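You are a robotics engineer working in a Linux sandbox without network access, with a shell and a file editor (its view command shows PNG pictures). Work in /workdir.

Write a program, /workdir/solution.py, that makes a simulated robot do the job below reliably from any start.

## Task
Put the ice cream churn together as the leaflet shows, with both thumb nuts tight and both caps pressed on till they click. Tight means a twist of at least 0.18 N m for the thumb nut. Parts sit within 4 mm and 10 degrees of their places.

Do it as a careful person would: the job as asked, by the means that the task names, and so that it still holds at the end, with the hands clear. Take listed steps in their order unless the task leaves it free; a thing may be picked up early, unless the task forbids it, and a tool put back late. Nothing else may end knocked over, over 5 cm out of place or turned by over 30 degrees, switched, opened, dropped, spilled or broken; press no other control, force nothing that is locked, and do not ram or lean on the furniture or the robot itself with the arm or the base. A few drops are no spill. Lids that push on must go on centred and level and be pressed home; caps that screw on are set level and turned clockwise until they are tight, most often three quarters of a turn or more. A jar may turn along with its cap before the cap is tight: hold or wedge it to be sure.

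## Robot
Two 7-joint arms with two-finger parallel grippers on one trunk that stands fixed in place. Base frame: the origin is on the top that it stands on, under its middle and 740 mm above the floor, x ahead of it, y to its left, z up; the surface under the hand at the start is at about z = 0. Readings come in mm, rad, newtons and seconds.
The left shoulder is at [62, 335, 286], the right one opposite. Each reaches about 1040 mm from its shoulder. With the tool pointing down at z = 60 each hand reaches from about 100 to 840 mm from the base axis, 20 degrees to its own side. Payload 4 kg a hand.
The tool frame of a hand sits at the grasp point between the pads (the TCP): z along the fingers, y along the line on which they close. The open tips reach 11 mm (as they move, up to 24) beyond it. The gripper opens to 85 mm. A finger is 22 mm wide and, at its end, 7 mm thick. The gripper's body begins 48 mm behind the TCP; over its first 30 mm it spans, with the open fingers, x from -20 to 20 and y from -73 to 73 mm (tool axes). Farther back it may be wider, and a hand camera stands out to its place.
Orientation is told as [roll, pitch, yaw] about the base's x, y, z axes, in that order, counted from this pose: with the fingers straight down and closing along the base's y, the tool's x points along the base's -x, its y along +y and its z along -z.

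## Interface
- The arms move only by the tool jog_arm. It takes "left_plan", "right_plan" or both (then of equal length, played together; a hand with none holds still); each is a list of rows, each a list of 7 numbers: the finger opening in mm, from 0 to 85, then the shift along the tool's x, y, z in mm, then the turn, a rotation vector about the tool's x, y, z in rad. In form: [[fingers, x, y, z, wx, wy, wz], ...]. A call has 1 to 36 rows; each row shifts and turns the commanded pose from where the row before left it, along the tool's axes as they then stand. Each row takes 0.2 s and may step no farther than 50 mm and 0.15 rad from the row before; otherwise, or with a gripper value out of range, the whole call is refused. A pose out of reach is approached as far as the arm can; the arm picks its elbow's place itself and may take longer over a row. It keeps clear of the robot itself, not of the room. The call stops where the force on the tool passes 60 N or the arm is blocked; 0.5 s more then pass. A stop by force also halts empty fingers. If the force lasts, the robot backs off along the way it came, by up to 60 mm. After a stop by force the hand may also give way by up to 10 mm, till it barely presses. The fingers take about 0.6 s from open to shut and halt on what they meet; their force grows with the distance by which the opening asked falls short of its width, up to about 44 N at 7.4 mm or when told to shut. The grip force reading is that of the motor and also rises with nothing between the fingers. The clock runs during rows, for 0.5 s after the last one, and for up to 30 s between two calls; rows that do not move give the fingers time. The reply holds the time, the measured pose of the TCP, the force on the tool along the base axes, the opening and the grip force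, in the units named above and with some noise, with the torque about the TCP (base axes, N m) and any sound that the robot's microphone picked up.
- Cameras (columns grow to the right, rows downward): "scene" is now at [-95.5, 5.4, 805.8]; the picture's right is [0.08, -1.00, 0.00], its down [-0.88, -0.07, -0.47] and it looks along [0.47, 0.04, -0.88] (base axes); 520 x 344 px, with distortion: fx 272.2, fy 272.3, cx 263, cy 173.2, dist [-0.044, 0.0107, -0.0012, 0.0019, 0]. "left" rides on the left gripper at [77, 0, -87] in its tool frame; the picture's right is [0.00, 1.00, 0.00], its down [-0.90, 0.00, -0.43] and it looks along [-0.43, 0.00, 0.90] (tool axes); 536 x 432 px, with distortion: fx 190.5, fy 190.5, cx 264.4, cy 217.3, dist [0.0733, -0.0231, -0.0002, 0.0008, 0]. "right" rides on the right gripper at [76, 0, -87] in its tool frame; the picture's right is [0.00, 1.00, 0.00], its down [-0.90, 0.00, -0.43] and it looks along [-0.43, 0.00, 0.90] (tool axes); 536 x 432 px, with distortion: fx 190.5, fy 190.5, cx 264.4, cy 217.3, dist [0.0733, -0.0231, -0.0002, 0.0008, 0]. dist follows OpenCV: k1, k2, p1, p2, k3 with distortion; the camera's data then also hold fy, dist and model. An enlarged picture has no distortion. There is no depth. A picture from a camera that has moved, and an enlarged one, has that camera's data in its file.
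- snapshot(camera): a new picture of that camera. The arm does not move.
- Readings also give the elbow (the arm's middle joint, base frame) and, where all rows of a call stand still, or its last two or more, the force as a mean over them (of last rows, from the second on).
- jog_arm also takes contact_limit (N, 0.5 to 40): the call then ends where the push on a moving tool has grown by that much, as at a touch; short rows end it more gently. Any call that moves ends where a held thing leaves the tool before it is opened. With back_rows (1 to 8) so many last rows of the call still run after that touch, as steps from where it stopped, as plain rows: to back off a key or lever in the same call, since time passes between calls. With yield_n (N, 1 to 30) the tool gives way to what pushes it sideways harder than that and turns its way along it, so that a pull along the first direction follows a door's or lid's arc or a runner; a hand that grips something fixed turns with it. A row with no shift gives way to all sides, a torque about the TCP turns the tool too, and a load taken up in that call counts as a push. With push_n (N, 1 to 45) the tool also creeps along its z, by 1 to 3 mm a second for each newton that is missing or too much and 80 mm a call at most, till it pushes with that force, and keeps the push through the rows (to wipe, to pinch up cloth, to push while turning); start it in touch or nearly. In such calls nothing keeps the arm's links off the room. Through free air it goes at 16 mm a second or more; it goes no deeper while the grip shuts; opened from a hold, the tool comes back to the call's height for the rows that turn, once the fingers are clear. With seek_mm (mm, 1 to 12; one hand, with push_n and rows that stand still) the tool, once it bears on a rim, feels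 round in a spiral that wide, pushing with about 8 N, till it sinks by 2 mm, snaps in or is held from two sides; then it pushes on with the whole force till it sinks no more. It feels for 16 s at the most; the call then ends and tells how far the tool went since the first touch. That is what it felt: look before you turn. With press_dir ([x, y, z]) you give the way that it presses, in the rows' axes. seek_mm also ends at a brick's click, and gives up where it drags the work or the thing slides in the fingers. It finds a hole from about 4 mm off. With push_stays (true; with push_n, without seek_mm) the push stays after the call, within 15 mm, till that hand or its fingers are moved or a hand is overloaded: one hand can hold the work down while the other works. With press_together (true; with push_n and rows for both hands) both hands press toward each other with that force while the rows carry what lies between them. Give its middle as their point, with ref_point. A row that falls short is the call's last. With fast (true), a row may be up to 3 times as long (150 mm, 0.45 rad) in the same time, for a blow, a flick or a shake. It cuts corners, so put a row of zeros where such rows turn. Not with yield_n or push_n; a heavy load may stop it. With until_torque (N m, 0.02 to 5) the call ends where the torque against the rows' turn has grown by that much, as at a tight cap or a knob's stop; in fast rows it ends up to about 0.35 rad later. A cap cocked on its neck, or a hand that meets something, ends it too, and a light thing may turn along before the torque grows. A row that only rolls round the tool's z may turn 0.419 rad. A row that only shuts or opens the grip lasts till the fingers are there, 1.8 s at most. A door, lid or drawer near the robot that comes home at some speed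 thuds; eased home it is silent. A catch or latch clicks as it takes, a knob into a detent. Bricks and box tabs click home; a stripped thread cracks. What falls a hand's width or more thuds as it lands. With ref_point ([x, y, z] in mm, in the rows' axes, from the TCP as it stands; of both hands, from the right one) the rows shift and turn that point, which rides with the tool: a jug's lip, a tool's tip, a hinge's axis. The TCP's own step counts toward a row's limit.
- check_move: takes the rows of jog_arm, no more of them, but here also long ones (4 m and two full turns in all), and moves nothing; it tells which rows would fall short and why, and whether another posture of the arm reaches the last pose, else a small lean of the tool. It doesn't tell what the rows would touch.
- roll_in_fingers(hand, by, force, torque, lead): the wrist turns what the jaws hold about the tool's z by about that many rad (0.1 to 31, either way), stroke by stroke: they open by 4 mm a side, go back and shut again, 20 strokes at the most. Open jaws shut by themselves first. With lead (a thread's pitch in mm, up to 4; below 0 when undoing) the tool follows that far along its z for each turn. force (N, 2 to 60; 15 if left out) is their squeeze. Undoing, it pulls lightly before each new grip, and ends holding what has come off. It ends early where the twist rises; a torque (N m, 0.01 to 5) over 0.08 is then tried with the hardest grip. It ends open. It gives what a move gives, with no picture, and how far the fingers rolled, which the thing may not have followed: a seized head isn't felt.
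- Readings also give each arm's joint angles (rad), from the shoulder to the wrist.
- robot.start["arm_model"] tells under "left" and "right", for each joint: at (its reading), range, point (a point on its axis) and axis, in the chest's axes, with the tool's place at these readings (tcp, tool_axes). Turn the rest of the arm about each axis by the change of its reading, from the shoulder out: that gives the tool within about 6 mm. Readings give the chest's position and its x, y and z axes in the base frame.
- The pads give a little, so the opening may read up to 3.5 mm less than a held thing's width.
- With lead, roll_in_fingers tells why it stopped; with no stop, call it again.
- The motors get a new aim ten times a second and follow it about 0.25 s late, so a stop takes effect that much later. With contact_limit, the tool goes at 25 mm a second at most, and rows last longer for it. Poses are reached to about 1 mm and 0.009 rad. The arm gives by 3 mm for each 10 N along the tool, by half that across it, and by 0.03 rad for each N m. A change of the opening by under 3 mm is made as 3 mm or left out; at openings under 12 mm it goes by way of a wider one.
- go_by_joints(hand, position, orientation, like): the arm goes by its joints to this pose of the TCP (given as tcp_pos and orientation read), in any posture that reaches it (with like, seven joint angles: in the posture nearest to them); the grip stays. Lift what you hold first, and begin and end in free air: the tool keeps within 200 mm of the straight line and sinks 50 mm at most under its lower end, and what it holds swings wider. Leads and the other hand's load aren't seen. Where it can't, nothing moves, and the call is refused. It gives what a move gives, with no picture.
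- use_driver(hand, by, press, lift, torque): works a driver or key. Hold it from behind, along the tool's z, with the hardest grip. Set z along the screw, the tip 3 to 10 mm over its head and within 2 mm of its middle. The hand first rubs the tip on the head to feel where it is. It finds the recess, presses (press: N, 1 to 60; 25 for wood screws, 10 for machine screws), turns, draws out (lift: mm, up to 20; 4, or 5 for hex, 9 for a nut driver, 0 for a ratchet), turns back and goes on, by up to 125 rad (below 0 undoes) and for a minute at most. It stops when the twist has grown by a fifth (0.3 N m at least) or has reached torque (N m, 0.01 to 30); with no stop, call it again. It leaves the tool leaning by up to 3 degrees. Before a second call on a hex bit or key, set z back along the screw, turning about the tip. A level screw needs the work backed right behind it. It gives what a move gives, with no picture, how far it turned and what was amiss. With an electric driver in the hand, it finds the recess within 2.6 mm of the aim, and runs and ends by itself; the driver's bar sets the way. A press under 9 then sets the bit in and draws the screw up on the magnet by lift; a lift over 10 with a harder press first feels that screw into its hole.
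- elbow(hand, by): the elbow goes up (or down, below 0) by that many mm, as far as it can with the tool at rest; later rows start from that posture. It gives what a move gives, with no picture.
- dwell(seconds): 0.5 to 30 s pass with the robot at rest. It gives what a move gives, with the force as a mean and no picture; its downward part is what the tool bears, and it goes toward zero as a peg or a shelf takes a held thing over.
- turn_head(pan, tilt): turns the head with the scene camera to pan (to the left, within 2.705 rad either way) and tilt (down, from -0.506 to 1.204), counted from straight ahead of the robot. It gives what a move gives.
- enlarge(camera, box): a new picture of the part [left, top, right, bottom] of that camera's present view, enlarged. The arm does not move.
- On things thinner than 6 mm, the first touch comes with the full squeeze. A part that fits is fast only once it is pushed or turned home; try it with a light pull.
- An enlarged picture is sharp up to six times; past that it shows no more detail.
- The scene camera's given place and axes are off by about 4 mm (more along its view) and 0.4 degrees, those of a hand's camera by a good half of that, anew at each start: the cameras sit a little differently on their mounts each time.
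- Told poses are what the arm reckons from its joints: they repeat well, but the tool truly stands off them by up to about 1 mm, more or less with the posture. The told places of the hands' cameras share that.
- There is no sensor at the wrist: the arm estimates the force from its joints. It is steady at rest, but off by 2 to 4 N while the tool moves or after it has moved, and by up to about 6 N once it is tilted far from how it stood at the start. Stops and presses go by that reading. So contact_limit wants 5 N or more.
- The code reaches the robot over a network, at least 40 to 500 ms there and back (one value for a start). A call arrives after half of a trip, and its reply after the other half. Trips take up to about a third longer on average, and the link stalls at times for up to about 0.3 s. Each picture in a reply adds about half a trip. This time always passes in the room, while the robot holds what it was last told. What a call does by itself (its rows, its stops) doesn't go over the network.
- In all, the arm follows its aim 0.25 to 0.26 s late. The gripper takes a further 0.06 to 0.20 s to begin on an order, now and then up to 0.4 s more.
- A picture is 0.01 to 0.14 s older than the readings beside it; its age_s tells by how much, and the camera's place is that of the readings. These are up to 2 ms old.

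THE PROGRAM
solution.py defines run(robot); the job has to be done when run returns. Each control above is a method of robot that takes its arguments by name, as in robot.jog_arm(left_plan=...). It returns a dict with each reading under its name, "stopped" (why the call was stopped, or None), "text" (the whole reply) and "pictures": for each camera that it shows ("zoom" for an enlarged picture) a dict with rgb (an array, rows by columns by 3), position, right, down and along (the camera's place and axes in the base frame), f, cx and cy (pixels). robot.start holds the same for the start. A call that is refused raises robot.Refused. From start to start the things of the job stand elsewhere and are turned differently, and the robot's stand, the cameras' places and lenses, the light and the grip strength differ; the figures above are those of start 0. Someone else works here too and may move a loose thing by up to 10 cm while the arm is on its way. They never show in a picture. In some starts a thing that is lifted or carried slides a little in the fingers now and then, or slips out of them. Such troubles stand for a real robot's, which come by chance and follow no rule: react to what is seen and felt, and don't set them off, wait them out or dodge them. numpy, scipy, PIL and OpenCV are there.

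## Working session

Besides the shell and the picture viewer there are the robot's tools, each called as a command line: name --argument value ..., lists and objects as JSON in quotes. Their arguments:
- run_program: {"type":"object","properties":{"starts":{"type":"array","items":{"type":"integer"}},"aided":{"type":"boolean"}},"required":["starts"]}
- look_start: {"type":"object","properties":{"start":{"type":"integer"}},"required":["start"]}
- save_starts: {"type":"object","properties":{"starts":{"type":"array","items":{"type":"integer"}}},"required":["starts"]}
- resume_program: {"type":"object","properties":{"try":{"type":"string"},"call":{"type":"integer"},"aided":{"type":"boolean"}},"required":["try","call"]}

Start 0 reads:
clock: 0.0
left_tcp_pos: [458.2, 427.6, 379.9]
left_orientation: [0.0, 0.0, 0.0]
left_wrist_force: [0.0, 0.0, 0.0]
left_wrist_torque: [0.0, 0.0, 0.0]
left_finger_gap: 85.1
left_gripper_force: 0.0
left_joint angles: [0.394, 0.281, 0.887, 1.382, -0.218, 1.578, -2.669]
left_elbow: [174.8, 290.0, 689.1]
right_tcp_pos: [376.3, -9.3, 304.1]
right_orientation: [0.0, 0.0, 0.0]
right_wrist_force: [0.0, 0.0, 0.0]
right_wrist_torque: [0.0, 0.0, 0.0]
right_finger_gap: 85.1
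right_gripper_force: 0.0
right_joint angles: [0.775, 0.347, -0.021, 1.44, 0.007, 1.354, 2.346]
right_elbow: [166.0, -233.0, 681.1]
chest position: [0.1, -0.0, 285.8]
chest axes: [[1.0, 0.0002, 0.0], [-0.0002, 1.0, 0.0], [0.0, 0.0, 1.0]]
head pan, tilt: [0.084, 1.084]
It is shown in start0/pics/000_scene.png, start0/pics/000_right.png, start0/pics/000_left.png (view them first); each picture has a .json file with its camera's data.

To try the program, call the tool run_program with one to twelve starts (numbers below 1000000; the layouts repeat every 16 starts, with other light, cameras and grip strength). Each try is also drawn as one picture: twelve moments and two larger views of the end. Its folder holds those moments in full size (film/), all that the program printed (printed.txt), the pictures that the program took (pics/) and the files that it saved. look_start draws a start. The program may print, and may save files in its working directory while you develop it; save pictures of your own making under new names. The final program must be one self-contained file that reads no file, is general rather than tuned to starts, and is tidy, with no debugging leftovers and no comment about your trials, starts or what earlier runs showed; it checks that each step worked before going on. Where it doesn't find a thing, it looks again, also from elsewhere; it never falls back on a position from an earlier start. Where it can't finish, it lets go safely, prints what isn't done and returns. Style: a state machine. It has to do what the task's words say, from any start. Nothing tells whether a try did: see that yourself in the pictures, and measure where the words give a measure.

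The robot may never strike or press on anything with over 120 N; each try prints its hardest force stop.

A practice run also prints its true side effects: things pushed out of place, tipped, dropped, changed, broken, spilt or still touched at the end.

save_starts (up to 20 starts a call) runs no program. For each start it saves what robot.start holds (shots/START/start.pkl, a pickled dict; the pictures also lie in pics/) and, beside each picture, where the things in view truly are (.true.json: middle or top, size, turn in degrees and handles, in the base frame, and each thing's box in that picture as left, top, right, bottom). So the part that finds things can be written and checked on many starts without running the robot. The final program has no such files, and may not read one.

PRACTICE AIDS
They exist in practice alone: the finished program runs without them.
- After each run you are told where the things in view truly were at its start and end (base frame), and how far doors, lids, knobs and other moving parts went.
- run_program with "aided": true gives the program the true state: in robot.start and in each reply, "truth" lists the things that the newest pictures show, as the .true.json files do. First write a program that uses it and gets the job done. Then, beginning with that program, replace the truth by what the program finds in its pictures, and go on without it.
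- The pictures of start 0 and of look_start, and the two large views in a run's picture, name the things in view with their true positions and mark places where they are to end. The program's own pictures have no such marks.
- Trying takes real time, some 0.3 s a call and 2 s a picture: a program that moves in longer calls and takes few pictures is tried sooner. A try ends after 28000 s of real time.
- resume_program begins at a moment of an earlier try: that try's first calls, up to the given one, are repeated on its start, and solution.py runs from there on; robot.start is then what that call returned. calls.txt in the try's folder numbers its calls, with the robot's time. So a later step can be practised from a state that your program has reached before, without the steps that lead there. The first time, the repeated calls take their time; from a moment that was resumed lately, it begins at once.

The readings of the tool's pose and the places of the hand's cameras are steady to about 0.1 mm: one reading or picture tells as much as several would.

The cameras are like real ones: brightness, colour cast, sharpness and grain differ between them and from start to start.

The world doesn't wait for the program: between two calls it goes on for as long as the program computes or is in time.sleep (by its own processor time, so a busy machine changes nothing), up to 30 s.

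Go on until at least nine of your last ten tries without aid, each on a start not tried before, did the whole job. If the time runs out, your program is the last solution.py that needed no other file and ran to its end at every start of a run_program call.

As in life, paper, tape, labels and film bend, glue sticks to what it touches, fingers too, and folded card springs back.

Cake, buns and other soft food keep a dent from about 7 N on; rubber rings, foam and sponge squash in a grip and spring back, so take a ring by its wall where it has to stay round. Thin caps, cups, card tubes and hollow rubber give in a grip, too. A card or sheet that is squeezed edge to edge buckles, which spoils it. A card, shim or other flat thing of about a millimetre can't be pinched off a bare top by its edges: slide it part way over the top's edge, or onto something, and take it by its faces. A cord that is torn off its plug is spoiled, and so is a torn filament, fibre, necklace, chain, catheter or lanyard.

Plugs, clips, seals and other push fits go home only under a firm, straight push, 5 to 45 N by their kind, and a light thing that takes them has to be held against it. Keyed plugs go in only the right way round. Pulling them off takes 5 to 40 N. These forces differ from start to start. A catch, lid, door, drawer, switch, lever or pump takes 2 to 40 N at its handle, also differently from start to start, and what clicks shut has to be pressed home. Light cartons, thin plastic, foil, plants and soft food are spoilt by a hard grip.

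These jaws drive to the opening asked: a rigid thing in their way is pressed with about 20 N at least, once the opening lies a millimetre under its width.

```bash
cd /workdir; ls -laR . | head -50; cat start0/pics/*.json; nproc; python3 -V; pip list 2>/dev/null | head -50
```

```text
.:
total 16
drwxr-xr-x  4 agent agent 4096 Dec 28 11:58 .
drwxr-xr-x 22 root  root  4096 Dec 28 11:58 ..
drwxr-xr-x  2 agent agent 4096 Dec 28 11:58 pics
drwxr-xr-x  3 agent agent 4096 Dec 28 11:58 start0

./pics:
total 8
drwxr-xr-x 2 agent agent 4096 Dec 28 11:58 .
drwxr-xr-x 4 agent agent 4096 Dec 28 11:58 ..

./start0:
total 12
drwxr-xr-x 3 agent agent 4096 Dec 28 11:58 .
drwxr-xr-x 4 agent agent 4096 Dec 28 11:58 ..
drwxr-xr-x 2 agent agent 4096 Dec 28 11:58 pics

./start0/pics:
total 944
drwxr-xr-x 2 agent agent   4096 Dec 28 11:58 .
drwxr-xr-x 3 agent agent   4096 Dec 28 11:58 ..
-rw-r--r-- 1 agent agent    272 Jan  1  1970 000_left.json
-rw-r--r-- 1 agent agent 341380 Jan  1  1970 000_left.png
-rw-r--r-- 1 agent agent    271 Jan  1  1970 000_right.json
-rw-r--r-- 1 agent agent 330058 Jan  1  1970 000_right.png
-rw-r--r-- 1 agent agent    269 Jan  1  1970 000_scene.json
-rw-r--r-- 1 agent agent 269034 Jan  1  1970 000_scene.png
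{"position": [381.9, 427.2, 467.1], "right": [-0.0009, 1.0, -0.0016], "down": [0.9023, 0.0015, 0.4312], "along": [0.4312, -0.0011, -0.9023], "f": 190.5, "cx": 264.4, "cy": 217.3, "fy": 190.5, "dist": [0.0733, -0.0231, -0.0002, 0.0008, 0], "model": "radial", "age_s": 0.05}{"position": [299.9, -9.1, 391.2], "right": [-0.0012, 1.0, -0.0017], "down": [0.9022, 0.0018, 0.4312], "along": [0.4312, -0.0011, -0.9022], "f": 190.5, "cx": 264.4, "cy": 217.3, "fy": 190.5, "dist": [0.0733, -0.0231, -0.0002, 0.0008, 0], "model": "radial", "age_s": 0.05}{"position": [-95.5, 5.4, 805.8], "right": [0.0842, -0.9964, 0.0], "down": [-0.8808, -0.0744, -0.4676], "along": [0.466, 0.0394, -0.8839], "f": 272.2, "cx": 263.0, "cy": 173.2, "fy": 272.3, "dist": [-0.044, 0.0107, -0.0012, 0.0019, 0], "model": "radial", "age_s": 0.04}2
Python 3.13.15
```

View /workdir/start0/pics/000_scene.png

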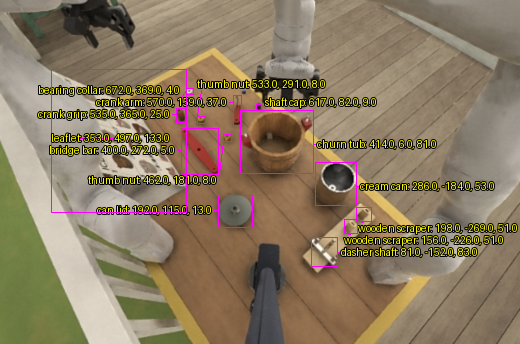

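View /workdir/start0/pics/000_right.png

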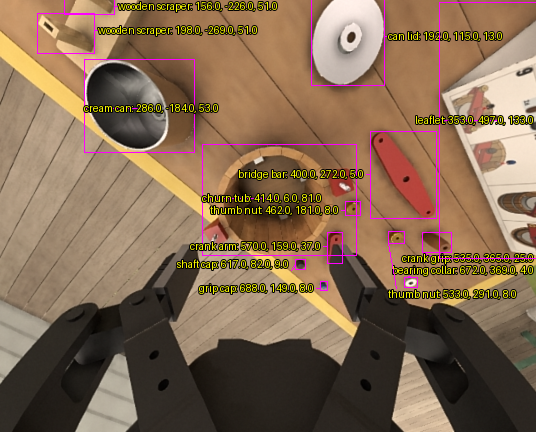

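View /workdir/start0/pics/000_left.png

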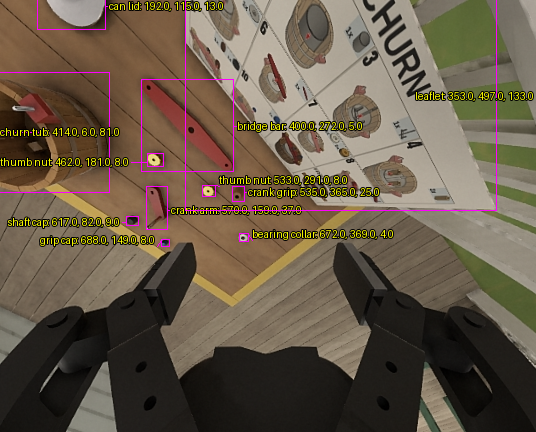

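save_starts --starts '[0,1,2,3,4,5,6,7,8,9,10,11,12,13,14,15]'

```text
shots/0: start.pkl, pics/000_scene.true.json, pics/000_right.true.json, pics/000_left.true.json
shots/1: start.pkl, pics/000_scene.true.json, pics/000_right.true.json, pics/000_left.true.json
shots/2: start.pkl, pics/000_scene.true.json, pics/000_right.true.json, pics/000_left.true.json
shots/3: start.pkl, pics/000_scene.true.json, pics/000_right.true.json, pics/000_left.true.json
shots/4: start.pkl, pics/000_scene.true.json, pics/000_right.true.json, pics/000_left.true.json
shots/5: start.pkl, pics/000_scene.true.json, pics/000_right.true.json, pics/000_left.true.json
shots/6: start.pkl, pics/000_scene.true.json, pics/000_right.true.json, pics/000_left.true.json
shots/7: start.pkl, pics/000_scene.true.json, pics/000_right.true.json, pics/000_left.true.json
shots/8: start.pkl, pics/000_scene.true.json, pics/000_right.true.json, pics/000_left.true.json
shots/9: start.pkl, pics/000_scene.true.json, pics/000_right.true.json, pics/000_left.true.json
shots/10: start.pkl, pics/000_scene.true.json, pics/000_right.true.json, pics/000_left.true.json
shots/11: start.pkl, pics/000_scene.true.json, pics/000_right.true.json, pics/000_left.true.json
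shots/12: start.pkl, pics/000_scene.true.json, pics/000_right.true.json, pics/000_left.true.json
shots/13: start.pkl, pics/000_scene.true.json, pics/000_right.true.json, pics/000_left.true.json
shots/14: start.pkl, pics/000_scene.true.json, pics/000_right.true.json, pics/000_left.true.json
shots/15: start.pkl, pics/000_scene.true.json, pics/000_right.true.json, pics/000_left.true.json
```

look_start --start 1

```text
clock: 0.0
left_tcp_pos: [458.9, 291.8, 320.3]
left_orientation: [0.0, 0.0, 0.0]
left_wrist_force: [0.0, 0.0, 0.0]
left_wrist_torque: [0.0, 0.0, 0.0]
left_finger_gap: 85.2
left_gripper_force: 0.0
left_joint angles: [-0.632, 0.387, -1.042, 1.536, 0.337, 1.412, 2.709]
left_elbow: [179.0, 428.1, 677.0]
right_tcp_pos: [453.1, -80.5, 363.9]
right_orientation: [-0.002, 0.0, 0.002]
right_wrist_force: [0.0, 0.0, 0.0]
right_wrist_torque: [0.0, 0.0, 0.0]
right_finger_gap: 85.2
right_gripper_force: 0.0
right_joint angles: [0.33, 0.396, -0.379, 1.208, 0.145, 1.564, 2.459]
right_elbow: [213.0, -284.1, 674.9]
chest position: [-0.2, -0.0, 285.8]
chest axes: [[1.0, 0.0, 0.0], [0.0, 1.0, 0.0], [0.0, 0.0, 1.0]]
head pan, tilt: [-0.033, 1.063]
pictures: runs/002_start1/pics/000_scene.png, runs/002_start1/pics/000_right.png, runs/002_start1/pics/000_left.png
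```

```bash
cd /workdir; ls shots/0 shots/0/pics; cat shots/0/pics/000_scene.true.json; echo; python3 -c "
import pickle,pprint
s=pickle.load(open('shots/0/start.pkl','rb'))
for k,v in s.items():
    if k=='pictures':
        for c,p in v.items(): print(c,{a:(b.shape if a=='rgb' else b) for a,b in p.items()})
    else: print(k,':',v)
"; python3 -c "import cv2,scipy,numpy,PIL;print(cv2.__version__,scipy.__version__,numpy.__version__,PIL.__version__)"; python3 -m pip list 2>/dev/null; free -g; which gcc g++
```

```text
shots/0:
pics
start.pkl

shots/0/pics:
000_left.json
000_left.png
000_left.true.json
000_right.json
000_right.png
000_right.true.json
000_scene.json
000_scene.png
000_scene.true.json
{"time_s": 0.0, "things": [{"name": "churn tub", "centre": [414.0, 6.0, 81.0], "size": [226.0, 176.0, 162.0], "yaw": 114.0, "tilt": 0, "foot_top_z": [0.0, 162.0], "box": [240, 110, 313, 173]}, {"name": "cream can", "centre": [286.0, -184.0, 53.0], "size": [100.0, 100.0, 106.0], "yaw": -147.0, "tilt": 0, "foot_top_z": [0.0, 106.0], "box": [315, 162, 356, 205]}, {"name": "dasher shaft", "centre": [81.0, -152.0, 83.0], "size": [88.0, 12.0, 166.0], "yaw": 45.0, "tilt": 0, "foot_top_z": [0.0, 167.0], "box": [311, 237, 337, 266]}, {"name": "can lid", "centre": [192.0, 115.0, 13.0], "size": [104.0, 104.0, 25.0], "yaw": 179.0, "tilt": 0, "foot_top_z": [0.0, 25.0], "box": [218, 195, 252, 227]}, {"name": "wooden scraper", "centre": [198.0, -269.0, 51.0], "size": [22.0, 12.0, 57.0], "yaw": 45.0, "tilt": 0, "foot_top_z": [22.0, 79.0], "box": [356, 207, 371, 221]}, {"name": "wooden scraper", "centre": [156.0, -226.0, 51.0], "size": [22.0, 12.0, 57.0], "yaw": 45.0, "tilt": 0, "foot_top_z": [22.0, 79.0], "box": [344, 219, 357, 233]}, {"name": "bridge bar", "centre": [400.0, 272.0, 5.0], "size":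 [224.0, 42.0, 10.0], "yaw": 43.0, "tilt": 0, "foot_top_z": [0.0, 10.0], "box": [181, 128, 218, 174]}, {"name": "bearing collar", "centre": [672.0, 369.0, 4.0], "size": [26.0, 26.0, 8.0], "yaw": 103.0, "tilt": 0, "foot_top_z": [0.0, 8.0], "box": [186, 88, 193, 94]}, {"name": "crank arm", "centre": [570.0, 159.0, 37.0], "size": [89.0, 26.0, 74.0], "yaw": 3.0, "tilt": 0, "foot_top_z": [0.0, 74.0], "box": [233, 95, 241, 125]}, {"name": "crank grip", "centre": [535.0, 365.0, 25.0], "size": [28.0, 28.0, 50.0], "yaw": -71.0, "tilt": 0, "foot_top_z": [0.0, 50.0], "box": [176, 108, 185, 122]}, {"name": "thumb nut", "centre": [462.0, 181.0, 8.0], "size": [26.0, 26.0, 16.0], "yaw": 91.0, "tilt": 0, "foot_top_z": [0.0, 16.0], "box": [223, 134, 231, 141]}, {"name": "thumb nut", "centre": [533.0, 291.0, 8.0], "size": [26.0, 26.0, 16.0], "yaw": 151.0, "tilt": 0, "foot_top_z": [0.0, 16.0], "box": [197, 116, 205, 123]}, {"name": "shaft cap", "centre": [617.0, 82.0, 9.0], "size": [22.0, 22.0, 18.0], "yaw": -31.0, "tilt": 0, "foot_top_z": [0.0, 18.0], "box": [256, 104, 261, 110]}, {"name": "grip cap", "centre": [688.0, 149.0, 8.0], "size": [16.0, 16.0, 16.0], "yaw": -170.0, "tilt": 0, "foot_top_z": [0.0, 16.0]}, {"name": "leaflet", "centre": [353.0, 497.0, 133.0], "size": [420.0, 193.0, 265.0], "yaw": 42.0, "tilt": 0, "foot_top_z": [0.0, 265.0], "box": [51, 69, 186, 212]}]}
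stopped : None
text : clock: 0.0
left_tcp_pos: [458.2, 427.6, 379.9]
left_orientation: [0.0, 0.0, 0.0]
left_wrist_force: [0.0, 0.0, 0.0]
left_wrist_torque: [0.0, 0.0, 0.0]
left_finger_gap: 85.1
left_gripper_force: 0.0
left_joint angles: [0.394, 0.281, 0.887, 1.382, -0.218, 1.578, -2.669]
left_elbow: [174.8, 290.0, 689.1]
right_tcp_pos: [376.3, -9.3, 304.1]
right_orientation: [0.0, 0.0, 0.0]
right_wrist_force: [0.0, 0.0, 0.0]
right_wrist_torque: [0.0, 0.0, 0.0]
right_finger_gap: 85.1
right_gripper_force: 0.0
right_joint angles: [0.775, 0.347, -0.021, 1.44, 0.007, 1.354, 2.346]
right_elbow: [166.0, -233.0, 681.1]
chest position: [0.1, -0.0, 285.8]
chest axes: [[1.0, 0.0002, 0.0], [-0.0002, 1.0, 0.0], [0.0, 0.0, 1.0]]
head pan, tilt: [0.084, 1.084]
clock : 0.0
left_tcp_pos : [458.2, 427.6, 379.9]
left_orientation : [0.0, 0.0, 0.0]
left_wrist_force : [0.0, 0.0, 0.0]
left_wrist_torque : [0.0, 0.0, 0.0]
left_finger_gap : 85.1
left_gripper_force : 0.0
left_joint angles : [0.394, 0.281, 0.887, 1.382, -0.218, 1.578, -2.669]
left_elbow : [174.8, 290.0, 689.1]
right_tcp_pos : [376.3, -9.3, 304.1]
right_orientation : [0.0, 0.0, 0.0]
right_wrist_force : [0.0, 0.0, 0.0]
right_wrist_torque : [0.0, 0.0, 0.0]
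right_finger_gap : 85.1
right_gripper_force : 0.0
right_joint angles : [0.775, 0.347, -0.021, 1.44, 0.007, 1.354, 2.346]
right_elbow : [166.0, -233.0, 681.1]
chest position : [0.1, -0.0, 285.8]
chest axes : [[1.0, 0.0002, 0.0], [-0.0002, 1.0, 0.0], [0.0, 0.0, 1.0]]
head pan, tilt : [0.084, 1.084]
scene {'position': array([-95.5,   5.4, 805.8]), 'right': array([ 0.0842, -0.9964,  0.    ]), 'down': array([-0.8808, -0.0744, -0.4676]), 'along': array([ 0.466 ,  0.0394, -0.8839]), 'f': 272.2, 'cx': 263.0, 'cy': 173.2, 'fy': 272.3, 'dist': array([-0.044 ,  0.0107, -0.0012,  0.0019,  0.    ]), 'model': 'radial', 'age_s': 0.04, 'rgb': (344, 520, 3)}
right {'position': array([299.9,  -9.1, 391.2]), 'right': array([-0.0012,  1.    , -0.0017]), 'down': array([0.9022, 0.0018, 0.4312]), 'along': array([ 0.4312, -0.0011, -0.9022]), 'f': 190.5, 'cx': 264.4, 'cy': 217.3, 'fy': 190.5, 'dist': array([ 0.0733, -0.0231, -0.0002,  0.0008,  0.    ]), 'model': 'radial', 'age_s': 0.05, 'rgb': (432, 536, 3)}
left {'position': array([381.9, 427.2, 467.1]), 'right': array([-9.0e-04,  1.0e+00, -1.6e-03]), 'down': array([0.9023, 0.0015, 0.4312]), 'along': array([ 0.4312, -0.0011, -0.9023]), 'f': 190.5, 'cx': 264.4, 'cy': 217.3, 'fy': 190.5, 'dist': array([ 0.0733, -0.0231, -0.0002,  0.0008,  0.    ]), 'model': 'radial', 'age_s': 0.05, 'rgb': (432, 536, 3)}
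arm_model : {'left': {'at': [0.39375, 0.2817, 0.8875, 1.38265, -0.21764, 1.57813, -2.66896], 'range': [[-3.05433, 3.05433], [-2.19911, 2.19911], [-3.05433, 3.05433], [0.03491, 2.53073], [-3.05433, 3.05433], [-2.04204, 2.04204], [-3.05433, 3.05433]], 'point': [[60.0, 330.0, -128.3], [62.1, 335.0, 0.0], [118.5, 318.4, 202.1], [175.4, 290.4, 402.8], [363.8, 379.7, 403.0], [458.2, 427.8, 403.7], [458.3, 427.6, 236.3]], 'axis': [[0.0, 0.0, -1.0], [0.3836, 0.9235, 0.0], [0.2567, -0.1066, 0.9606], [-0.4457, 0.8688, 0.2156], [0.8904, 0.455, 0.0072], [-0.455, 0.8905, -0.0004], [0.0001, -0.0004, -1.0]], 'slides': [False, False, False, False, False, False, False], 'tcp': [458.3, 427.5, 94.2], 'tool_axes': [[-1.0, 0.0002, -0.0001], [0.0002, 1.0, -0.0004], [0.0001, -0.0004, -1.0]]}, 'right': {'at': [0.7758, 0.34819, -0.02025, 1.43972, 0.00733, 1.35385, 2.3452], 'range': [[-3.05433, 3.05433], [-2.19911, 2.19911], [-3.05433, 3.05433], [0.03491, 2.53073], [-3.05433, 3.05433], [-2.04204, 2.04204], [-3.05433, 3.05433]], 'point': [[60.0, -330.0, -128.3], [63.8, -333.8, 0.0], [119.5, -288.1, 197.8], [166.2, -233.4, 395.6], [304.0, -83.5, 350.8], [376.2, -9.4, 328.0], [376.1, -9.3, 160.5]], 'axis': [[0.0, 0.0, 1.0], [-0.7003, 0.7139, 0.0], [-0.2435, -0.2389, -0.94], [-0.7137, 0.7005, 0.0069], [-0.683, -0.698, 0.2153], [-0.7148, 0.6994, -0.0002], [-0.0001, 0.0002, 1.0]], 'slides': [False, False, False, False, False, False, False], 'tcp': [376.1, -9.4, 18.5], 'tool_axes': [[-1.0, 0.0001, -0.0001], [0.0001, 1.0, -0.0002], [0.0001, -0.0002, -1.0]]}}
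4.12.0 1.16.1 2.3.5 12.3.0
               total        used        free      shared  buff/cache   available
Mem:               3           0           3           0           0           3
Swap:              0           0           0which: no gcc in (/usr/local/sbin:/usr/local/bin:/usr/sbin:/usr/bin:/sbin:/bin)
which: no g++ in (/usr/local/sbin:/usr/local/bin:/usr/sbin:/usr/bin:/sbin:/bin)
```

View /workdir/runs/002_start1/pics/000_scene.png

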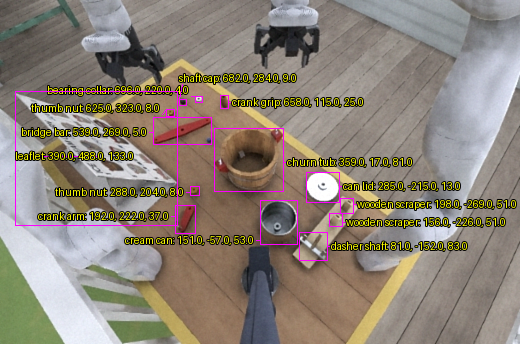

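```bash
cd /workdir; cat > tab.py <<'E'
import json,glob,pickle
import numpy as np
from collections import defaultdict
D=defaultdict(list)
for s in range(16):
    seen={}
    for c in ['scene','left','right']:
        for t in json.load(open(f'shots/{s}/pics/000_{c}.true.json'))['things']:
            seen[(t['name'],tuple(t['centre']))]=t
    for k,t in seen.items(): D[t['name']].append((s,t))
for n,l in D.items():
    print('==',n)
    for s,t in l: print('  ',s,t['centre'],t['size'],t['yaw'],t['tilt'],t['foot_top_z'],{k:v for k,v in t.items() if k not in ('name','centre','size','yaw','tilt','foot_top_z','box')} or '')
for s in range(16):
    p=pickle.load(open(f'shots/{s}/start.pkl','rb'))
    print(s,p['left_tcp_pos'],p['right_tcp_pos'],p['head pan, tilt'],p['pictures']['scene']['position'],p['pictures']['scene']['f'],p['pictures']['left']['f'],p['chest position'])
E
python3 tab.py
python3 -c "
from PIL import Image
W=Image.new('RGB',(520*4,344*4))
for s in range(16): W.paste(Image.open(f'shots/{s}/pics/000_scene.png'),(520*(s%4),344*(s//4)))
W.save('pics/all_scene.png')"
```

```text
== churn tub
   0 [414.0, 6.0, 81.0] [226.0, 176.0, 162.0] 114.0 0 [0.0, 162.0] 
   1 [359.0, 17.0, 81.0] [226.0, 176.0, 162.0] -59.0 0 [0.0, 162.0] 
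   2 [392.0, 27.0, 81.0] [226.0, 176.0, 162.0] -28.0 0 [0.0, 162.0] 
   3 [241.0, 134.0, 81.0] [226.0, 176.0, 162.0] -52.0 0 [0.0, 162.0] 
   4 [364.0, 60.0, 81.0] [226.0, 176.0, 162.0] 45.0 0 [0.0, 162.0] 
   5 [222.0, 106.0, 81.0] [226.0, 176.0, 162.0] -23.0 0 [0.0, 162.0] 
   6 [150.0, 134.0, 81.0] [226.0, 176.0, 162.0] 93.0 0 [0.0, 162.0] 
   7 [364.0, 60.0, 81.0] [226.0, 176.0, 162.0] 45.0 0 [0.0, 162.0] 
   8 [209.0, -209.0, 81.0] [226.0, 176.0, 162.0] -90.0 0 [0.0, 162.0] 
   9 [446.0, 58.0, 81.0] [226.0, 176.0, 162.0] -42.0 0 [0.0, 162.0] 
   10 [315.0, -21.0, 81.0] [226.0, 176.0, 162.0] -43.0 0 [0.0, 162.0] 
   11 [388.0, 63.0, 81.0] [226.0, 176.0, 162.0] 41.0 0 [0.0, 162.0] 
   12 [426.0, 32.0, 81.0] [226.0, 176.0, 162.0] -132.0 0 [0.0, 162.0] 
   13 [364.0, 60.0, 81.0] [226.0, 176.0, 162.0] 45.0 0 [0.0, 162.0] 
   14 [392.0, 53.0, 81.0] [226.0, 176.0, 162.0] 53.0 0 [0.0, 162.0] 
   15 [432.0, 55.0, 81.0] [226.0, 176.0, 162.0] -139.0 0 [0.0, 162.0] 
== cream can
   0 [286.0, -184.0, 53.0] [100.0, 100.0, 106.0] -147.0 0 [0.0, 106.0] 
   1 [151.0, -57.0, 53.0] [100.0, 100.0, 106.0] -47.0 0 [0.0, 106.0] 
   2 [167.0, -58.0, 53.0] [100.0, 100.0, 106.0] -154.0 0 [0.0, 106.0] 
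   3 [390.0, -98.0, 53.0] [100.0, 100.0, 106.0] -22.0 0 [0.0, 106.0] 
   4 [203.0, -97.0, 53.0] [100.0, 100.0, 106.0] -141.0 0 [0.0, 106.0] 
   5 [177.0, -118.0, 53.0] [100.0, 100.0, 106.0] 167.0 0 [0.0, 106.0] 
   6 [-50.0, 134.0, 53.0] [100.0, 100.0, 106.0] 9.0 0 [0.0, 106.0] 
   7 [168.0, -59.0, 53.0] [100.0, 100.0, 106.0] -121.0 0 [0.0, 106.0] 
   8 [331.0, 11.0, 53.0] [100.0, 100.0, 106.0] -178.0 0 [0.0, 106.0] 
   9 [226.0, -7.0, 53.0] [100.0, 100.0, 106.0] 173.0 0 [0.0, 106.0] 
   10 [146.0, 168.0, 53.0] [100.0, 100.0, 106.0] 123.0 0 [0.0, 106.0] 
   11 [166.0, -28.0, 53.0] [100.0, 100.0, 106.0] -118.0 0 [0.0, 106.0] 
   12 [235.0, -64.0, 53.0] [100.0, 100.0, 106.0] 93.0 0 [0.0, 106.0] 
   13 [153.0, -13.0, 53.0] [100.0, 100.0, 106.0] 66.0 0 [0.0, 106.0] 
   14 [142.0, 63.0, 53.0] [100.0, 100.0, 106.0] -68.0 0 [0.0, 106.0] 
   15 [200.0, 100.0, 53.0] [100.0, 100.0, 106.0] 66.0 0 [0.0, 106.0] 
== dasher shaft
   0 [81.0, -152.0, 83.0] [88.0, 12.0, 166.0] 45.0 0 [0.0, 167.0] 
   1 [81.0, -152.0, 83.0] [88.0, 12.0, 166.0] 45.0 0 [0.0, 167.0] 
   2 [81.0, -152.0, 83.0] [88.0, 12.0, 166.0] 45.0 0 [0.0, 167.0] 
   3 [81.0, -152.0, 83.0] [88.0, 12.0, 166.0] 45.0 0 [0.0, 167.0] 
   4 [81.0, -152.0, 83.0] [88.0, 12.0, 166.0] 45.0 0 [0.0, 167.0] 
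   5 [165.0, -250.0, 83.0] [88.0, 12.0, 166.0] 90.0 0 [0.0, 167.0] 
   6 [115.0, -200.0, 83.0] [88.0, 12.0, 166.0] 90.0 0 [0.0, 167.0] 
   7 [81.0, -152.0, 83.0] [88.0, 12.0, 166.0] 45.0 0 [0.0, 167.0] 
   8 [235.0, 150.0, 83.0] [88.0, 12.0, 166.0] -90.0 0 [0.0, 167.0] 
   9 [117.0, -117.0, 83.0] [88.0, 12.0, 166.0] 45.0 0 [0.0, 167.0] 
   10 [11.0, -152.0, 83.0] [88.0, 12.0, 166.0] 45.0 0 [0.0, 167.0] 
   11 [81.0, -152.0, 83.0] [88.0, 12.0, 166.0] 45.0 0 [0.0, 167.0] 
   12 [81.0, -81.0, 83.0] [88.0, 12.0, 166.0] 45.0 0 [0.0, 167.0] 
   13 [81.0, -152.0, 83.0] [88.0, 12.0, 166.0] 45.0 0 [0.0, 167.0] 
   14 [81.0, -152.0, 83.0] [88.0, 12.0, 166.0] 45.0 0 [0.0, 167.0] 
   15 [81.0, -81.0, 83.0] [88.0, 12.0, 166.0] 45.0 0 [0.0, 167.0] 
== can lid
   0 [192.0, 115.0, 13.0] [104.0, 104.0, 25.0] 179.0 0 [0.0, 25.0] 
   1 [285.0, -215.0, 13.0] [104.0, 104.0, 25.0] 150.0 0 [0.0, 25.0] 
   2 [301.0, -188.0, 13.0] [104.0, 104.0, 25.0] 51.0 0 [0.0, 25.0] 
   3 [297.0, -201.0, 13.0] [104.0, 104.0, 25.0] -50.0 0 [0.0, 25.0] 
   4 [445.0, -107.0, 13.0] [104.0, 104.0, 25.0] 143.0 0 [0.0, 25.0] 
   5 [331.0, -107.0, 13.0] [104.0, 104.0, 25.0] -119.0 0 [0.0, 25.0] 
   6 [333.0, 85.0, 13.0] [104.0, 104.0, 25.0] -110.0 0 [0.0, 25.0] 
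   7 [404.0, -153.0, 13.0] [104.0, 104.0, 25.0] 77.0 0 [0.0, 25.0] 
   8 [142.0, 20.0, 13.0] [104.0, 104.0, 25.0] 92.0 0 [0.0, 25.0] 
   9 [369.0, -164.0, 13.0] [104.0, 104.0, 25.0] -67.0 0 [0.0, 25.0] 
   10 [220.0, -207.0, 13.0] [104.0, 104.0, 25.0] 31.0 0 [0.0, 25.0] 
   11 [307.0, -208.0, 13.0] [104.0, 104.0, 25.0] -63.0 0 [0.0, 25.0] 
   12 [207.0, 154.0, 13.0] [104.0, 104.0, 25.0] 101.0 0 [0.0, 25.0] 
   13 [311.0, -177.0, 13.0] [104.0, 104.0, 25.0] 129.0 0 [0.0, 25.0] 
   14 [247.0, -80.0, 13.0] [104.0, 104.0, 25.0] -39.0 0 [0.0, 25.0] 
   15 [264.0, -70.0, 13.0] [104.0, 104.0, 25.0] -154.0 0 [0.0, 25.0] 
== wooden scraper
   0 [198.0, -269.0, 51.0] [22.0, 12.0, 57.0] 45.0 0 [22.0, 79.0] 
   0 [156.0, -226.0, 51.0] [22.0, 12.0, 57.0] 45.0 0 [22.0, 79.0] 
   1 [198.0, -269.0, 51.0] [22.0, 12.0, 57.0] 45.0 0 [22.0, 79.0] 
   1 [156.0, -226.0, 51.0] [22.0, 12.0, 57.0] 45.0 0 [22.0, 79.0] 
   2 [198.0, -269.0, 51.0] [22.0, 12.0, 57.0] 45.0 0 [22.0, 79.0] 
   2 [156.0, -226.0, 51.0] [22.0, 12.0, 57.0] 45.0 0 [22.0, 79.0] 
   3 [198.0, -269.0, 51.0] [22.0, 12.0, 57.0] 45.0 0 [22.0, 79.0] 
   3 [156.0, -226.0, 51.0] [22.0, 12.0, 57.0] 45.0 0 [22.0, 79.0] 
   4 [198.0, -269.0, 51.0] [22.0, 12.0, 57.0] 45.0 0 [22.0, 79.0] 
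   4 [156.0, -226.0, 51.0] [22.0, 12.0, 57.0] 45.0 0 [22.0, 79.0] 
   5 [330.0, -250.0, 51.0] [22.0, 12.0, 57.0] 90.0 0 [22.0, 79.0] 
   5 [270.0, -250.0, 51.0] [22.0, 12.0, 57.0] 90.0 0 [22.0, 79.0] 
   6 [280.0, -200.0, 51.0] [22.0, 12.0, 57.0] 90.0 0 [22.0, 79.0] 
   6 [220.0, -200.0, 51.0] [22.0, 12.0, 57.0] 90.0 0 [22.0, 79.0] 
   7 [198.0, -269.0, 51.0] [22.0, 12.0, 57.0] 45.0 0 [22.0, 79.0] 
   7 [156.0, -226.0, 51.0] [22.0, 12.0, 57.0] 45.0 0 [22.0, 79.0] 
   8 [70.0, 150.0, 51.0] [22.0, 12.0, 57.0] -90.0 0 [22.0, 79.0] 
   8 [130.0, 150.0, 51.0] [22.0, 12.0, 57.0] -90.0 0 [22.0, 79.0] 
   9 [233.0, -233.0, 51.0] [22.0, 12.0, 57.0] 45.0 0 [22.0, 79.0] 
   9 [191.0, -191.0, 51.0] [22.0, 12.0, 57.0] 45.0 0 [22.0, 79.0] 
   10 [127.0, -269.0, 51.0] [22.0, 12.0, 57.0] 45.0 0 [22.0, 79.0] 
   10 [85.0, -226.0, 51.0] [22.0, 12.0, 57.0] 45.0 0 [22.0, 79.0] 
   11 [198.0, -269.0, 51.0] [22.0, 12.0, 57.0] 45.0 0 [22.0, 79.0] 
   11 [156.0, -226.0, 51.0] [22.0, 12.0, 57.0] 45.0 0 [22.0, 79.0] 
   12 [198.0, -198.0, 51.0] [22.0, 12.0, 57.0] 45.0 0 [22.0, 79.0] 
   12 [156.0, -156.0, 51.0] [22.0, 12.0, 57.0] 45.0 0 [22.0, 79.0] 
   13 [198.0, -269.0, 51.0] [22.0, 12.0, 57.0] 45.0 0 [22.0, 79.0] 
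   13 [156.0, -226.0, 51.0] [22.0, 12.0, 57.0] 45.0 0 [22.0, 79.0] 
   14 [198.0, -269.0, 51.0] [22.0, 12.0, 57.0] 45.0 0 [22.0, 79.0] 
   14 [156.0, -226.0, 51.0] [22.0, 12.0, 57.0] 45.0 0 [22.0, 79.0] 
   15 [198.0, -198.0, 51.0] [22.0, 12.0, 57.0] 45.0 0 [22.0, 79.0] 
   15 [156.0, -156.0, 51.0] [22.0, 12.0, 57.0] 45.0 0 [22.0, 79.0] 
== bridge bar
   0 [400.0, 272.0, 5.0] [224.0, 42.0, 10.0] 43.0 0 [0.0, 10.0] 
   1 [539.0, 269.0, 5.0] [224.0, 42.0, 10.0] 114.0 0 [0.0, 10.0] 
   2 [547.0, 292.0, 5.0] [224.0, 42.0, 10.0] -127.0 0 [0.0, 10.0] 
   3 [555.0, 436.0, 5.0] [224.0, 42.0, 10.0] 41.0 0 [0.0, 10.0] 
   4 [606.0, 444.0, 5.0] [224.0, 42.0, 10.0] -126.0 0 [0.0, 10.0] 
   5 [174.0, 429.0, 5.0] [224.0, 42.0, 10.0] 98.0 0 [0.0, 10.0] 
   6 [83.0, 571.0, 5.0] [224.0, 42.0, 10.0] 86.0 0 [0.0, 10.0] 
   7 [565.0, 379.0, 5.0] [224.0, 42.0, 10.0] -128.0 0 [0.0, 10.0] 
   8 [238.0, -477.0, 5.0] [224.0, 42.0, 10.0] -96.0 0 [0.0, 10.0] 
   9 [652.0, 358.0, 5.0] [224.0, 42.0, 10.0] -105.0 0 [0.0, 10.0] 
   10 [366.0, 283.0, 5.0] [224.0, 42.0, 10.0] 41.0 0 [0.0, 10.0] 
   11 [363.0, 231.0, 5.0] [224.0, 42.0, 10.0] 45.0 0 [0.0, 10.0] 
   12 [485.0, 401.0, 5.0] [224.0, 42.0, 10.0] 36.0 0 [0.0, 10.0] 
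   13 [553.0, 294.0, 5.0] [224.0, 42.0, 10.0] 37.0 0 [0.0, 10.0] 
   14 [369.0, 256.0, 5.0] [224.0, 42.0, 10.0] 51.0 0 [0.0, 10.0] 
   15 [456.0, 425.0, 5.0] [224.0, 42.0, 10.0] -149.0 0 [0.0, 10.0] 
== bearing collar
   0 [672.0, 369.0, 4.0] [26.0, 26.0, 8.0] 103.0 0 [0.0, 8.0] 
   1 [696.0, 220.0, 4.0] [26.0, 26.0, 8.0] -133.0 0 [0.0, 8.0] 
   2 [586.0, 106.0, 4.0] [26.0, 26.0, 8.0] 124.0 0 [0.0, 8.0] 
   3 [491.0, 69.0, 4.0] [26.0, 26.0, 8.0] 101.0 0 [0.0, 8.0] 
   4 [253.0, 230.0, 4.0] [26.0, 26.0, 8.0] -171.0 0 [0.0, 8.0] 
   5 [310.0, 327.0, 4.0] [26.0, 26.0, 8.0] -149.0 0 [0.0, 8.0] 
   6 [206.0, 392.0, 4.0] [26.0, 26.0, 8.0] -129.0 0 [0.0, 8.0] 
   7 [467.0, 191.0, 4.0] [26.0, 26.0, 8.0] 61.0 0 [0.0, 8.0] 
   8 [131.0, -707.0, 4.0] [26.0, 26.0, 8.0] -178.0 0 [0.0, 8.0] 
   9 [629.0, 57.0, 4.0] [26.0, 26.0, 8.0] 74.0 0 [0.0, 8.0] 
   10 [571.0, 104.0, 4.0] [26.0, 26.0, 8.0] 32.0 0 [0.0, 8.0] 
   11 [553.0, 244.0, 4.0] [26.0, 26.0, 8.0] 179.0 0 [0.0, 8.0] 
   12 [380.0, 305.0, 4.0] [26.0, 26.0, 8.0] 46.0 0 [0.0, 8.0] 
   13 [639.0, 180.0, 4.0] [26.0, 26.0, 8.0] -157.0 0 [0.0, 8.0] 
   14 [518.0, 146.0, 4.0] [26.0, 26.0, 8.0] -30.0 0 [0.0, 8.0] 
   15 [531.0, 334.0, 4.0] [26.0, 26.0, 8.0] -106.0 0 [0.0, 8.0] 
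== crank arm
   0 [570.0, 159.0, 37.0] [89.0, 26.0, 74.0] 3.0 0 [0.0, 74.0] 
   1 [192.0, 222.0, 37.0] [89.0, 26.0, 74.0] 162.0 0 [0.0, 74.0] 
   2 [648.0, 156.0, 37.0] [89.0, 26.0, 74.0] -180.0 0 [0.0, 74.0] 
   3 [548.0, 228.0, 37.0] [89.0, 26.0, 74.0] -164.0 0 [0.0, 74.0] 
   4 [222.0, 115.0, 37.0] [89.0, 26.0, 74.0] -134.0 0 [0.0, 74.0] 
   5 [393.0, 36.0, 37.0] [89.0, 26.0, 74.0] -85.0 0 [0.0, 74.0] 
   6 [322.0, 609.0, 37.0] [89.0, 26.0, 74.0] 165.0 0 [0.0, 74.0] 
   7 [781.0, 274.0, 37.0] [89.0, 26.0, 74.0] -138.0 0 [0.0, 74.0] 
   8 [60.0, -146.0, 37.0] [89.0, 26.0, 74.0] 50.0 0 [0.0, 74.0] 
   9 [602.0, 143.0, 37.0] [89.0, 26.0, 74.0] -27.0 0 [0.0, 74.0] 
   10 [615.0, 201.0, 37.0] [89.0, 26.0, 74.0] 179.0 0 [0.0, 74.0] 
   11 [543.0, 349.0, 37.0] [89.0, 26.0, 74.0] -14.0 0 [0.0, 74.0] 
   12 [682.0, 277.0, 37.0] [89.0, 26.0, 74.0] 20.0 0 [0.0, 74.0] 
   13 [744.0, 293.0, 37.0] [89.0, 26.0, 74.0] 31.0 0 [0.0, 74.0] 
   14 [450.0, -110.0, 37.0] [89.0, 26.0, 74.0] 12.0 0 [0.0, 74.0] 
   15 [735.0, 514.0, 37.0] [89.0, 26.0, 74.0] 131.0 0 [0.0, 74.0] 
== crank grip
   0 [535.0, 365.0, 25.0] [28.0, 28.0, 50.0] -71.0 0 [0.0, 50.0] 
   1 [658.0, 115.0, 25.0] [28.0, 28.0, 50.0] -177.0 0 [0.0, 50.0] 
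   2 [627.0, 263.0, 25.0] [28.0, 28.0, 50.0] 62.0 0 [0.0, 50.0] 
   3 [577.0, 367.0, 25.0] [28.0, 28.0, 50.0] -104.0 0 [0.0, 50.0] 
   4 [458.0, 346.0, 25.0] [28.0, 28.0, 50.0] 159.0 0 [0.0, 50.0] 
   5 [394.0, 457.0, 25.0] [28.0, 28.0, 50.0] 35.0 0 [0.0, 50.0] 
   6 [270.0, 291.0, 25.0] [28.0, 28.0, 50.0] -132.0 0 [0.0, 50.0] 
   7 [545.0, 149.0, 25.0] [28.0, 28.0, 50.0] 3.0 0 [0.0, 50.0] 
   8 [301.0, -665.0, 25.0] [28.0, 28.0, 50.0] 67.0 0 [0.0, 50.0] 
   9 [509.0, 263.0, 25.0] [28.0, 28.0, 50.0] -31.0 0 [0.0, 50.0] 
   10 [499.0, 214.0, 25.0] [28.0, 28.0, 50.0] 129.0 0 [0.0, 50.0] 
   11 [529.0, -9.0, 25.0] [28.0, 28.0, 50.0] -22.0 0 [0.0, 50.0] 
   12 [562.0, 303.0, 25.0] [28.0, 28.0, 50.0] -73.0 0 [0.0, 50.0] 
   13 [572.0, 206.0, 25.0] [28.0, 28.0, 50.0] 173.0 0 [0.0, 50.0] 
   14 [597.0, 443.0, 25.0] [28.0, 28.0, 50.0] -33.0 0 [0.0, 50.0] 
   15 [692.0, 241.0, 25.0] [28.0, 28.0, 50.0] 15.0 0 [0.0, 50.0] 
== thumb nut
   0 [462.0, 181.0, 8.0] [26.0, 26.0, 16.0] 91.0 0 [0.0, 16.0] 
   0 [533.0, 291.0, 8.0] [26.0, 26.0, 16.0] 151.0 0 [0.0, 16.0] 
   1 [288.0, 204.0, 8.0] [26.0, 26.0, 16.0] 49.0 0 [0.0, 16.0] 
   1 [625.0, 323.0, 8.0] [26.0, 26.0, 16.0] -27.0 0 [0.0, 16.0] 
   2 [728.0, 180.0, 8.0] [26.0, 26.0, 16.0] 141.0 0 [0.0, 16.0] 
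   2 [301.0, 195.0, 8.0] [26.0, 26.0, 16.0] -47.0 0 [0.0, 16.0] 
   3 [475.0, 164.0, 8.0] [26.0, 26.0, 16.0] -171.0 0 [0.0, 16.0] 
   3 [668.0, 156.0, 8.0] [26.0, 26.0, 16.0] -114.0 0 [0.0, 16.0] 
   4 [513.0, 223.0, 8.0] [26.0, 26.0, 16.0] 30.0 0 [0.0, 16.0] 
   4 [578.0, 110.0, 8.0] [26.0, 26.0, 16.0] -67.0 0 [0.0, 16.0] 
   5 [259.0, 558.0, 8.0] [26.0, 26.0, 16.0] 103.0 0 [0.0, 16.0] 
   5 [396.0, 253.0, 8.0] [26.0, 26.0, 16.0] 87.0 0 [0.0, 16.0] 
   6 [368.0, 403.0, 8.0] [26.0, 26.0, 16.0] 178.0 0 [0.0, 16.0] 
   6 [178.0, 464.0, 8.0] [26.0, 26.0, 16.0] 71.0 0 [0.0, 16.0] 
   7 [263.0, 195.0, 8.0] [26.0, 26.0, 16.0] -9.0 0 [0.0, 16.0] 
   7 [461.0, -45.0, 8.0] [26.0, 26.0, 16.0] -169.0 0 [0.0, 16.0] 
   8 [377.0, -172.0, 8.0] [26.0, 26.0, 16.0] 63.0 0 [0.0, 16.0] 
   8 [99.0, -595.0, 8.0] [26.0, 26.0, 16.0] -14.0 0 [0.0, 16.0] 
   9 [249.0, 178.0, 8.0] [26.0, 26.0, 16.0] 7.0 0 [0.0, 16.0] 
   9 [725.0, 184.0, 8.0] [26.0, 26.0, 16.0] 97.0 0 [0.0, 16.0] 
   10 [497.0, 146.0, 8.0] [26.0, 26.0, 16.0] -119.0 0 [0.0, 16.0] 
   10 [739.0, 337.0, 8.0] [26.0, 26.0, 16.0] 10.0 0 [0.0, 16.0] 
   11 [663.0, 88.0, 8.0] [26.0, 26.0, 16.0] -109.0 0 [0.0, 16.0] 
   11 [476.0, 240.0, 8.0] [26.0, 26.0, 16.0] -34.0 0 [0.0, 16.0] 
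   12 [657.0, 454.0, 8.0] [26.0, 26.0, 16.0] 40.0 0 [0.0, 16.0] 
   12 [321.0, 251.0, 8.0] [26.0, 26.0, 16.0] 163.0 0 [0.0, 16.0] 
   13 [329.0, 197.0, 8.0] [26.0, 26.0, 16.0] -61.0 0 [0.0, 16.0] 
   13 [727.0, 174.0, 8.0] [26.0, 26.0, 16.0] -55.0 0 [0.0, 16.0] 
   14 [518.0, -43.0, 8.0] [26.0, 26.0, 16.0] -20.0 0 [0.0, 16.0] 
   14 [583.0, 129.0, 8.0] [26.0, 26.0, 16.0] 111.0 0 [0.0, 16.0] 
   15 [492.0, 294.0, 8.0] [26.0, 26.0, 16.0] -87.0 0 [0.0, 16.0] 
   15 [626.0, 294.0, 8.0] [26.0, 26.0, 16.0] 12.0 0 [0.0, 16.0] 
== shaft cap
   0 [617.0, 82.0, 9.0] [22.0, 22.0, 18.0] -31.0 0 [0.0, 18.0] 
   1 [682.0, 284.0, 9.0] [22.0, 22.0, 18.0] 6.0 0 [0.0, 18.0] 
   2 [769.0, 368.0, 9.0] [22.0, 22.0, 18.0] 165.0 0 [0.0, 18.0] 
   3 [380.0, 49.0, 9.0] [22.0, 22.0, 18.0] -81.0 0 [0.0, 18.0] 
   4 [426.0, 208.0, 9.0] [22.0, 22.0, 18.0] -115.0 0 [0.0, 18.0] 
   5 [299.0, 447.0, 9.0] [22.0, 22.0, 18.0] -135.0 0 [0.0, 18.0] 
   6 [237.0, 561.0, 9.0] [22.0, 22.0, 18.0] -170.0 0 [0.0, 18.0] 
   7 [681.0, 275.0, 9.0] [22.0, 22.0, 18.0] -142.0 0 [0.0, 18.0] 
   8 [90.0, -547.0, 9.0] [22.0, 22.0, 18.0] 124.0 0 [0.0, 18.0] 
   9 [474.0, 309.0, 9.0] [22.0, 22.0, 18.0] -134.0 0 [0.0, 18.0] 
   10 [389.0, 157.0, 9.0] [22.0, 22.0, 18.0] -79.0 0 [0.0, 18.0] 
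   11 [792.0, 254.0, 9.0] [22.0, 22.0, 18.0] -145.0 0 [0.0, 18.0] 
   12 [406.0, 240.0, 9.0] [22.0, 22.0, 18.0] 56.0 0 [0.0, 18.0] 
   13 [627.0, 276.0, 9.0] [22.0, 22.0, 18.0] -37.0 0 [0.0, 18.0] 
   14 [747.0, 230.0, 9.0] [22.0, 22.0, 18.0] -81.0 0 [0.0, 18.0] 
   15 [321.0, 197.0, 9.0] [22.0, 22.0, 18.0] -45.0 0 [0.0, 18.0] 
== grip cap
   0 [688.0, 149.0, 8.0] [16.0, 16.0, 16.0] -170.0 0 [0.0, 16.0] 
   1 [488.0, 167.0, 8.0] [16.0, 16.0, 16.0] 49.0 0 [0.0, 16.0] 
   2 [775.0, 240.0, 8.0] [16.0, 16.0, 16.0] 106.0 0 [0.0, 16.0] 
   3 [298.0, 259.0, 8.0] [16.0, 16.0, 16.0] -68.0 0 [0.0, 16.0] 
   4 [741.0, 287.0, 8.0] [16.0, 16.0, 16.0] 52.0 0 [0.0, 16.0] 
   5 [227.0, 269.0, 8.0] [16.0, 16.0, 16.0] -95.0 0 [0.0, 16.0] 
   6 [221.0, 470.0, 8.0] [16.0, 16.0, 16.0] -96.0 0 [0.0, 16.0] 
   7 [400.0, 226.0, 8.0] [16.0, 16.0, 16.0] -108.0 0 [0.0, 16.0] 
   8 [171.0, -533.0, 8.0] [16.0, 16.0, 16.0] 124.0 0 [0.0, 16.0] 
   9 [670.0, 84.0, 8.0] [16.0, 16.0, 16.0] 26.0 0 [0.0, 16.0] 
   10 [592.0, 292.0, 8.0] [16.0, 16.0, 16.0] 168.0 0 [0.0, 16.0] 
   11 [678.0, 359.0, 8.0] [16.0, 16.0, 16.0] 44.0 0 [0.0, 16.0] 
   12 [511.0, 270.0, 8.0] [16.0, 16.0, 16.0] 174.0 0 [0.0, 16.0] 
   13 [549.0, 43.0, 8.0] [16.0, 16.0, 16.0] -143.0 0 [0.0, 16.0] 
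   14 [481.0, 199.0, 8.0] [16.0, 16.0, 16.0] -41.0 0 [0.0, 16.0] 
   15 [762.0, 340.0, 8.0] [16.0, 16.0, 16.0] -25.0 0 [0.0, 16.0] 
== leaflet
   0 [353.0, 497.0, 133.0] [420.0, 193.0, 265.0] 42.0 0 [0.0, 265.0] 
   1 [390.0, 488.0, 133.0] [420.0, 193.0, 265.0] 48.0 0 [0.0, 265.0] 
   2 [368.0, 471.0, 133.0] [420.0, 193.0, 265.0] 39.0 0 [0.0, 265.0] 
   3 [417.0, 507.0, 133.0] [420.0, 193.0, 265.0] 43.0 0 [0.0, 265.0] 
   4 [376.0, 472.0, 133.0] [420.0, 193.0, 265.0] 44.0 0 [0.0, 265.0] 
   7 [360.0, 500.0, 133.0] [420.0, 193.0, 265.0] 35.0 0 [0.0, 265.0] 
   8 [487.0, -463.0, 133.0] [420.0, 193.0, 265.0] -99.0 0 [0.0, 265.0] 
   9 [340.0, 488.0, 133.0] [420.0, 193.0, 265.0] 40.0 0 [0.0, 265.0] 
   10 [339.0, 502.0, 133.0] [420.0, 193.0, 265.0] 45.0 0 [0.0, 265.0] 
   11 [394.0, 514.0, 133.0] [420.0, 193.0, 265.0] 44.0 0 [0.0, 265.0] 
   12 [290.0, 524.0, 133.0] [420.0, 193.0, 265.0] 50.0 0 [0.0, 265.0] 
   13 [403.0, 499.0, 133.0] [420.0, 193.0, 265.0] 60.0 0 [0.0, 265.0] 
   14 [369.0, 497.0, 133.0] [420.0, 193.0, 265.0] 44.0 0 [0.0, 265.0] 
   15 [291.0, 512.0, 133.0] [420.0, 193.0, 265.0] 43.0 0 [0.0, 265.0] 
0 [458.2, 427.6, 379.9] [376.3, -9.3, 304.1] [0.084, 1.084] [-95.5   5.4 805.8] 272.2 190.5 [0.1, -0.0, 285.8]
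1 [458.9, 291.8, 320.3] [453.1, -80.5, 363.9] [-0.033, 1.063] [-93.8  -2.2 807.3] 271.9 190.5 [-0.2, -0.0, 285.8]
2 [439.9, 319.1, 367.5] [499.1, -335.3, 244.0] [0.29, 1.033] [-94.6  19.4 809.3] 208.5 190.5 [0.0, -0.0, 285.8]
3 [515.7, 490.8, 300.5] [376.0, -18.7, 309.2] [0.035, 1.094] [-96.    2.2 805.2] 218.3 190.5 [-0.1, 0.1, 285.8]
4 [424.2, 461.8, 331.3] [498.4, -335.5, 331.4] [0.031, 1.107] [-96.7   1.9 804.4] 265.1 190.5 [-0.1, -0.1, 285.8]
5 [410.2, 549.3, 366.6] [375.3, 25.7, 338.2] [0.115, 1.141] [-99.8   6.9 802.2] 213.0 190.5 [-0.0, 0.1, 285.7]
6 [426.3, 519.8, 391.5] [371.6, 56.8, 264.1] [0.648, 1.136] [-111.3   36.9  802.5] 238.4 190.5 [0.2, -0.2, 285.9]
7 [456.6, 401.7, 301.4] [373.5, -41.9, 328.7] [0.126, 1.042] [-92.9   8.5 808.7] 221.8 190.5 [0.1, 0.0, 285.7]
8 [543.2, -24.7, 312.1] [412.0, -472.0, 329.5] [-0.485, 1.201] [-110.1  -26.4  798.8] 282.3 190.5 [0.0, -0.2, 285.8]
9 [418.9, 346.8, 368.2] [373.3, -47.1, 320.6] [0.169, 1.054] [-94.1  11.2 807.9] 221.5 190.5 [-0.0, -0.0, 285.8]
10 [372.3, 270.8, 379.6] [498.8, -336.0, 244.1] [-0.04, 1.117] [-97.5  -2.5 803.8] 252.7 190.5 [0.2, 0.0, 285.8]
11 [468.3, 277.6, 291.4] [369.0, -73.9, 324.1] [0.267, 1.07] [-96.6  17.4 806.8] 271.8 190.5 [-0.0, 0.0, 285.9]
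12 [397.3, 370.5, 341.6] [373.7, 41.8, 341.2] [0.183, 1.061] [-94.8  12.  807.3] 243.9 190.5 [-0.1, -0.1, 285.9]
13 [455.6, 395.6, 297.2] [372.7, -45.5, 391.6] [0.049, 1.051] [-93.    3.2 808.1] 261.7 190.5 [0.0, 0.1, 286.0]
14 [454.3, 408.2, 375.3] [499.2, -336.0, 244.4] [0.229, 1.093] [-97.5  14.5 805.3] 283.9 190.5 [-0.1, 0.0, 285.8]
15 [469.5, 476.6, 364.1] [374.9, -30.4, 321.9] [0.487, 1.094] [-103.3   29.9  805.2] 249.5 190.5 [0.1, -0.1, 285.8]
```

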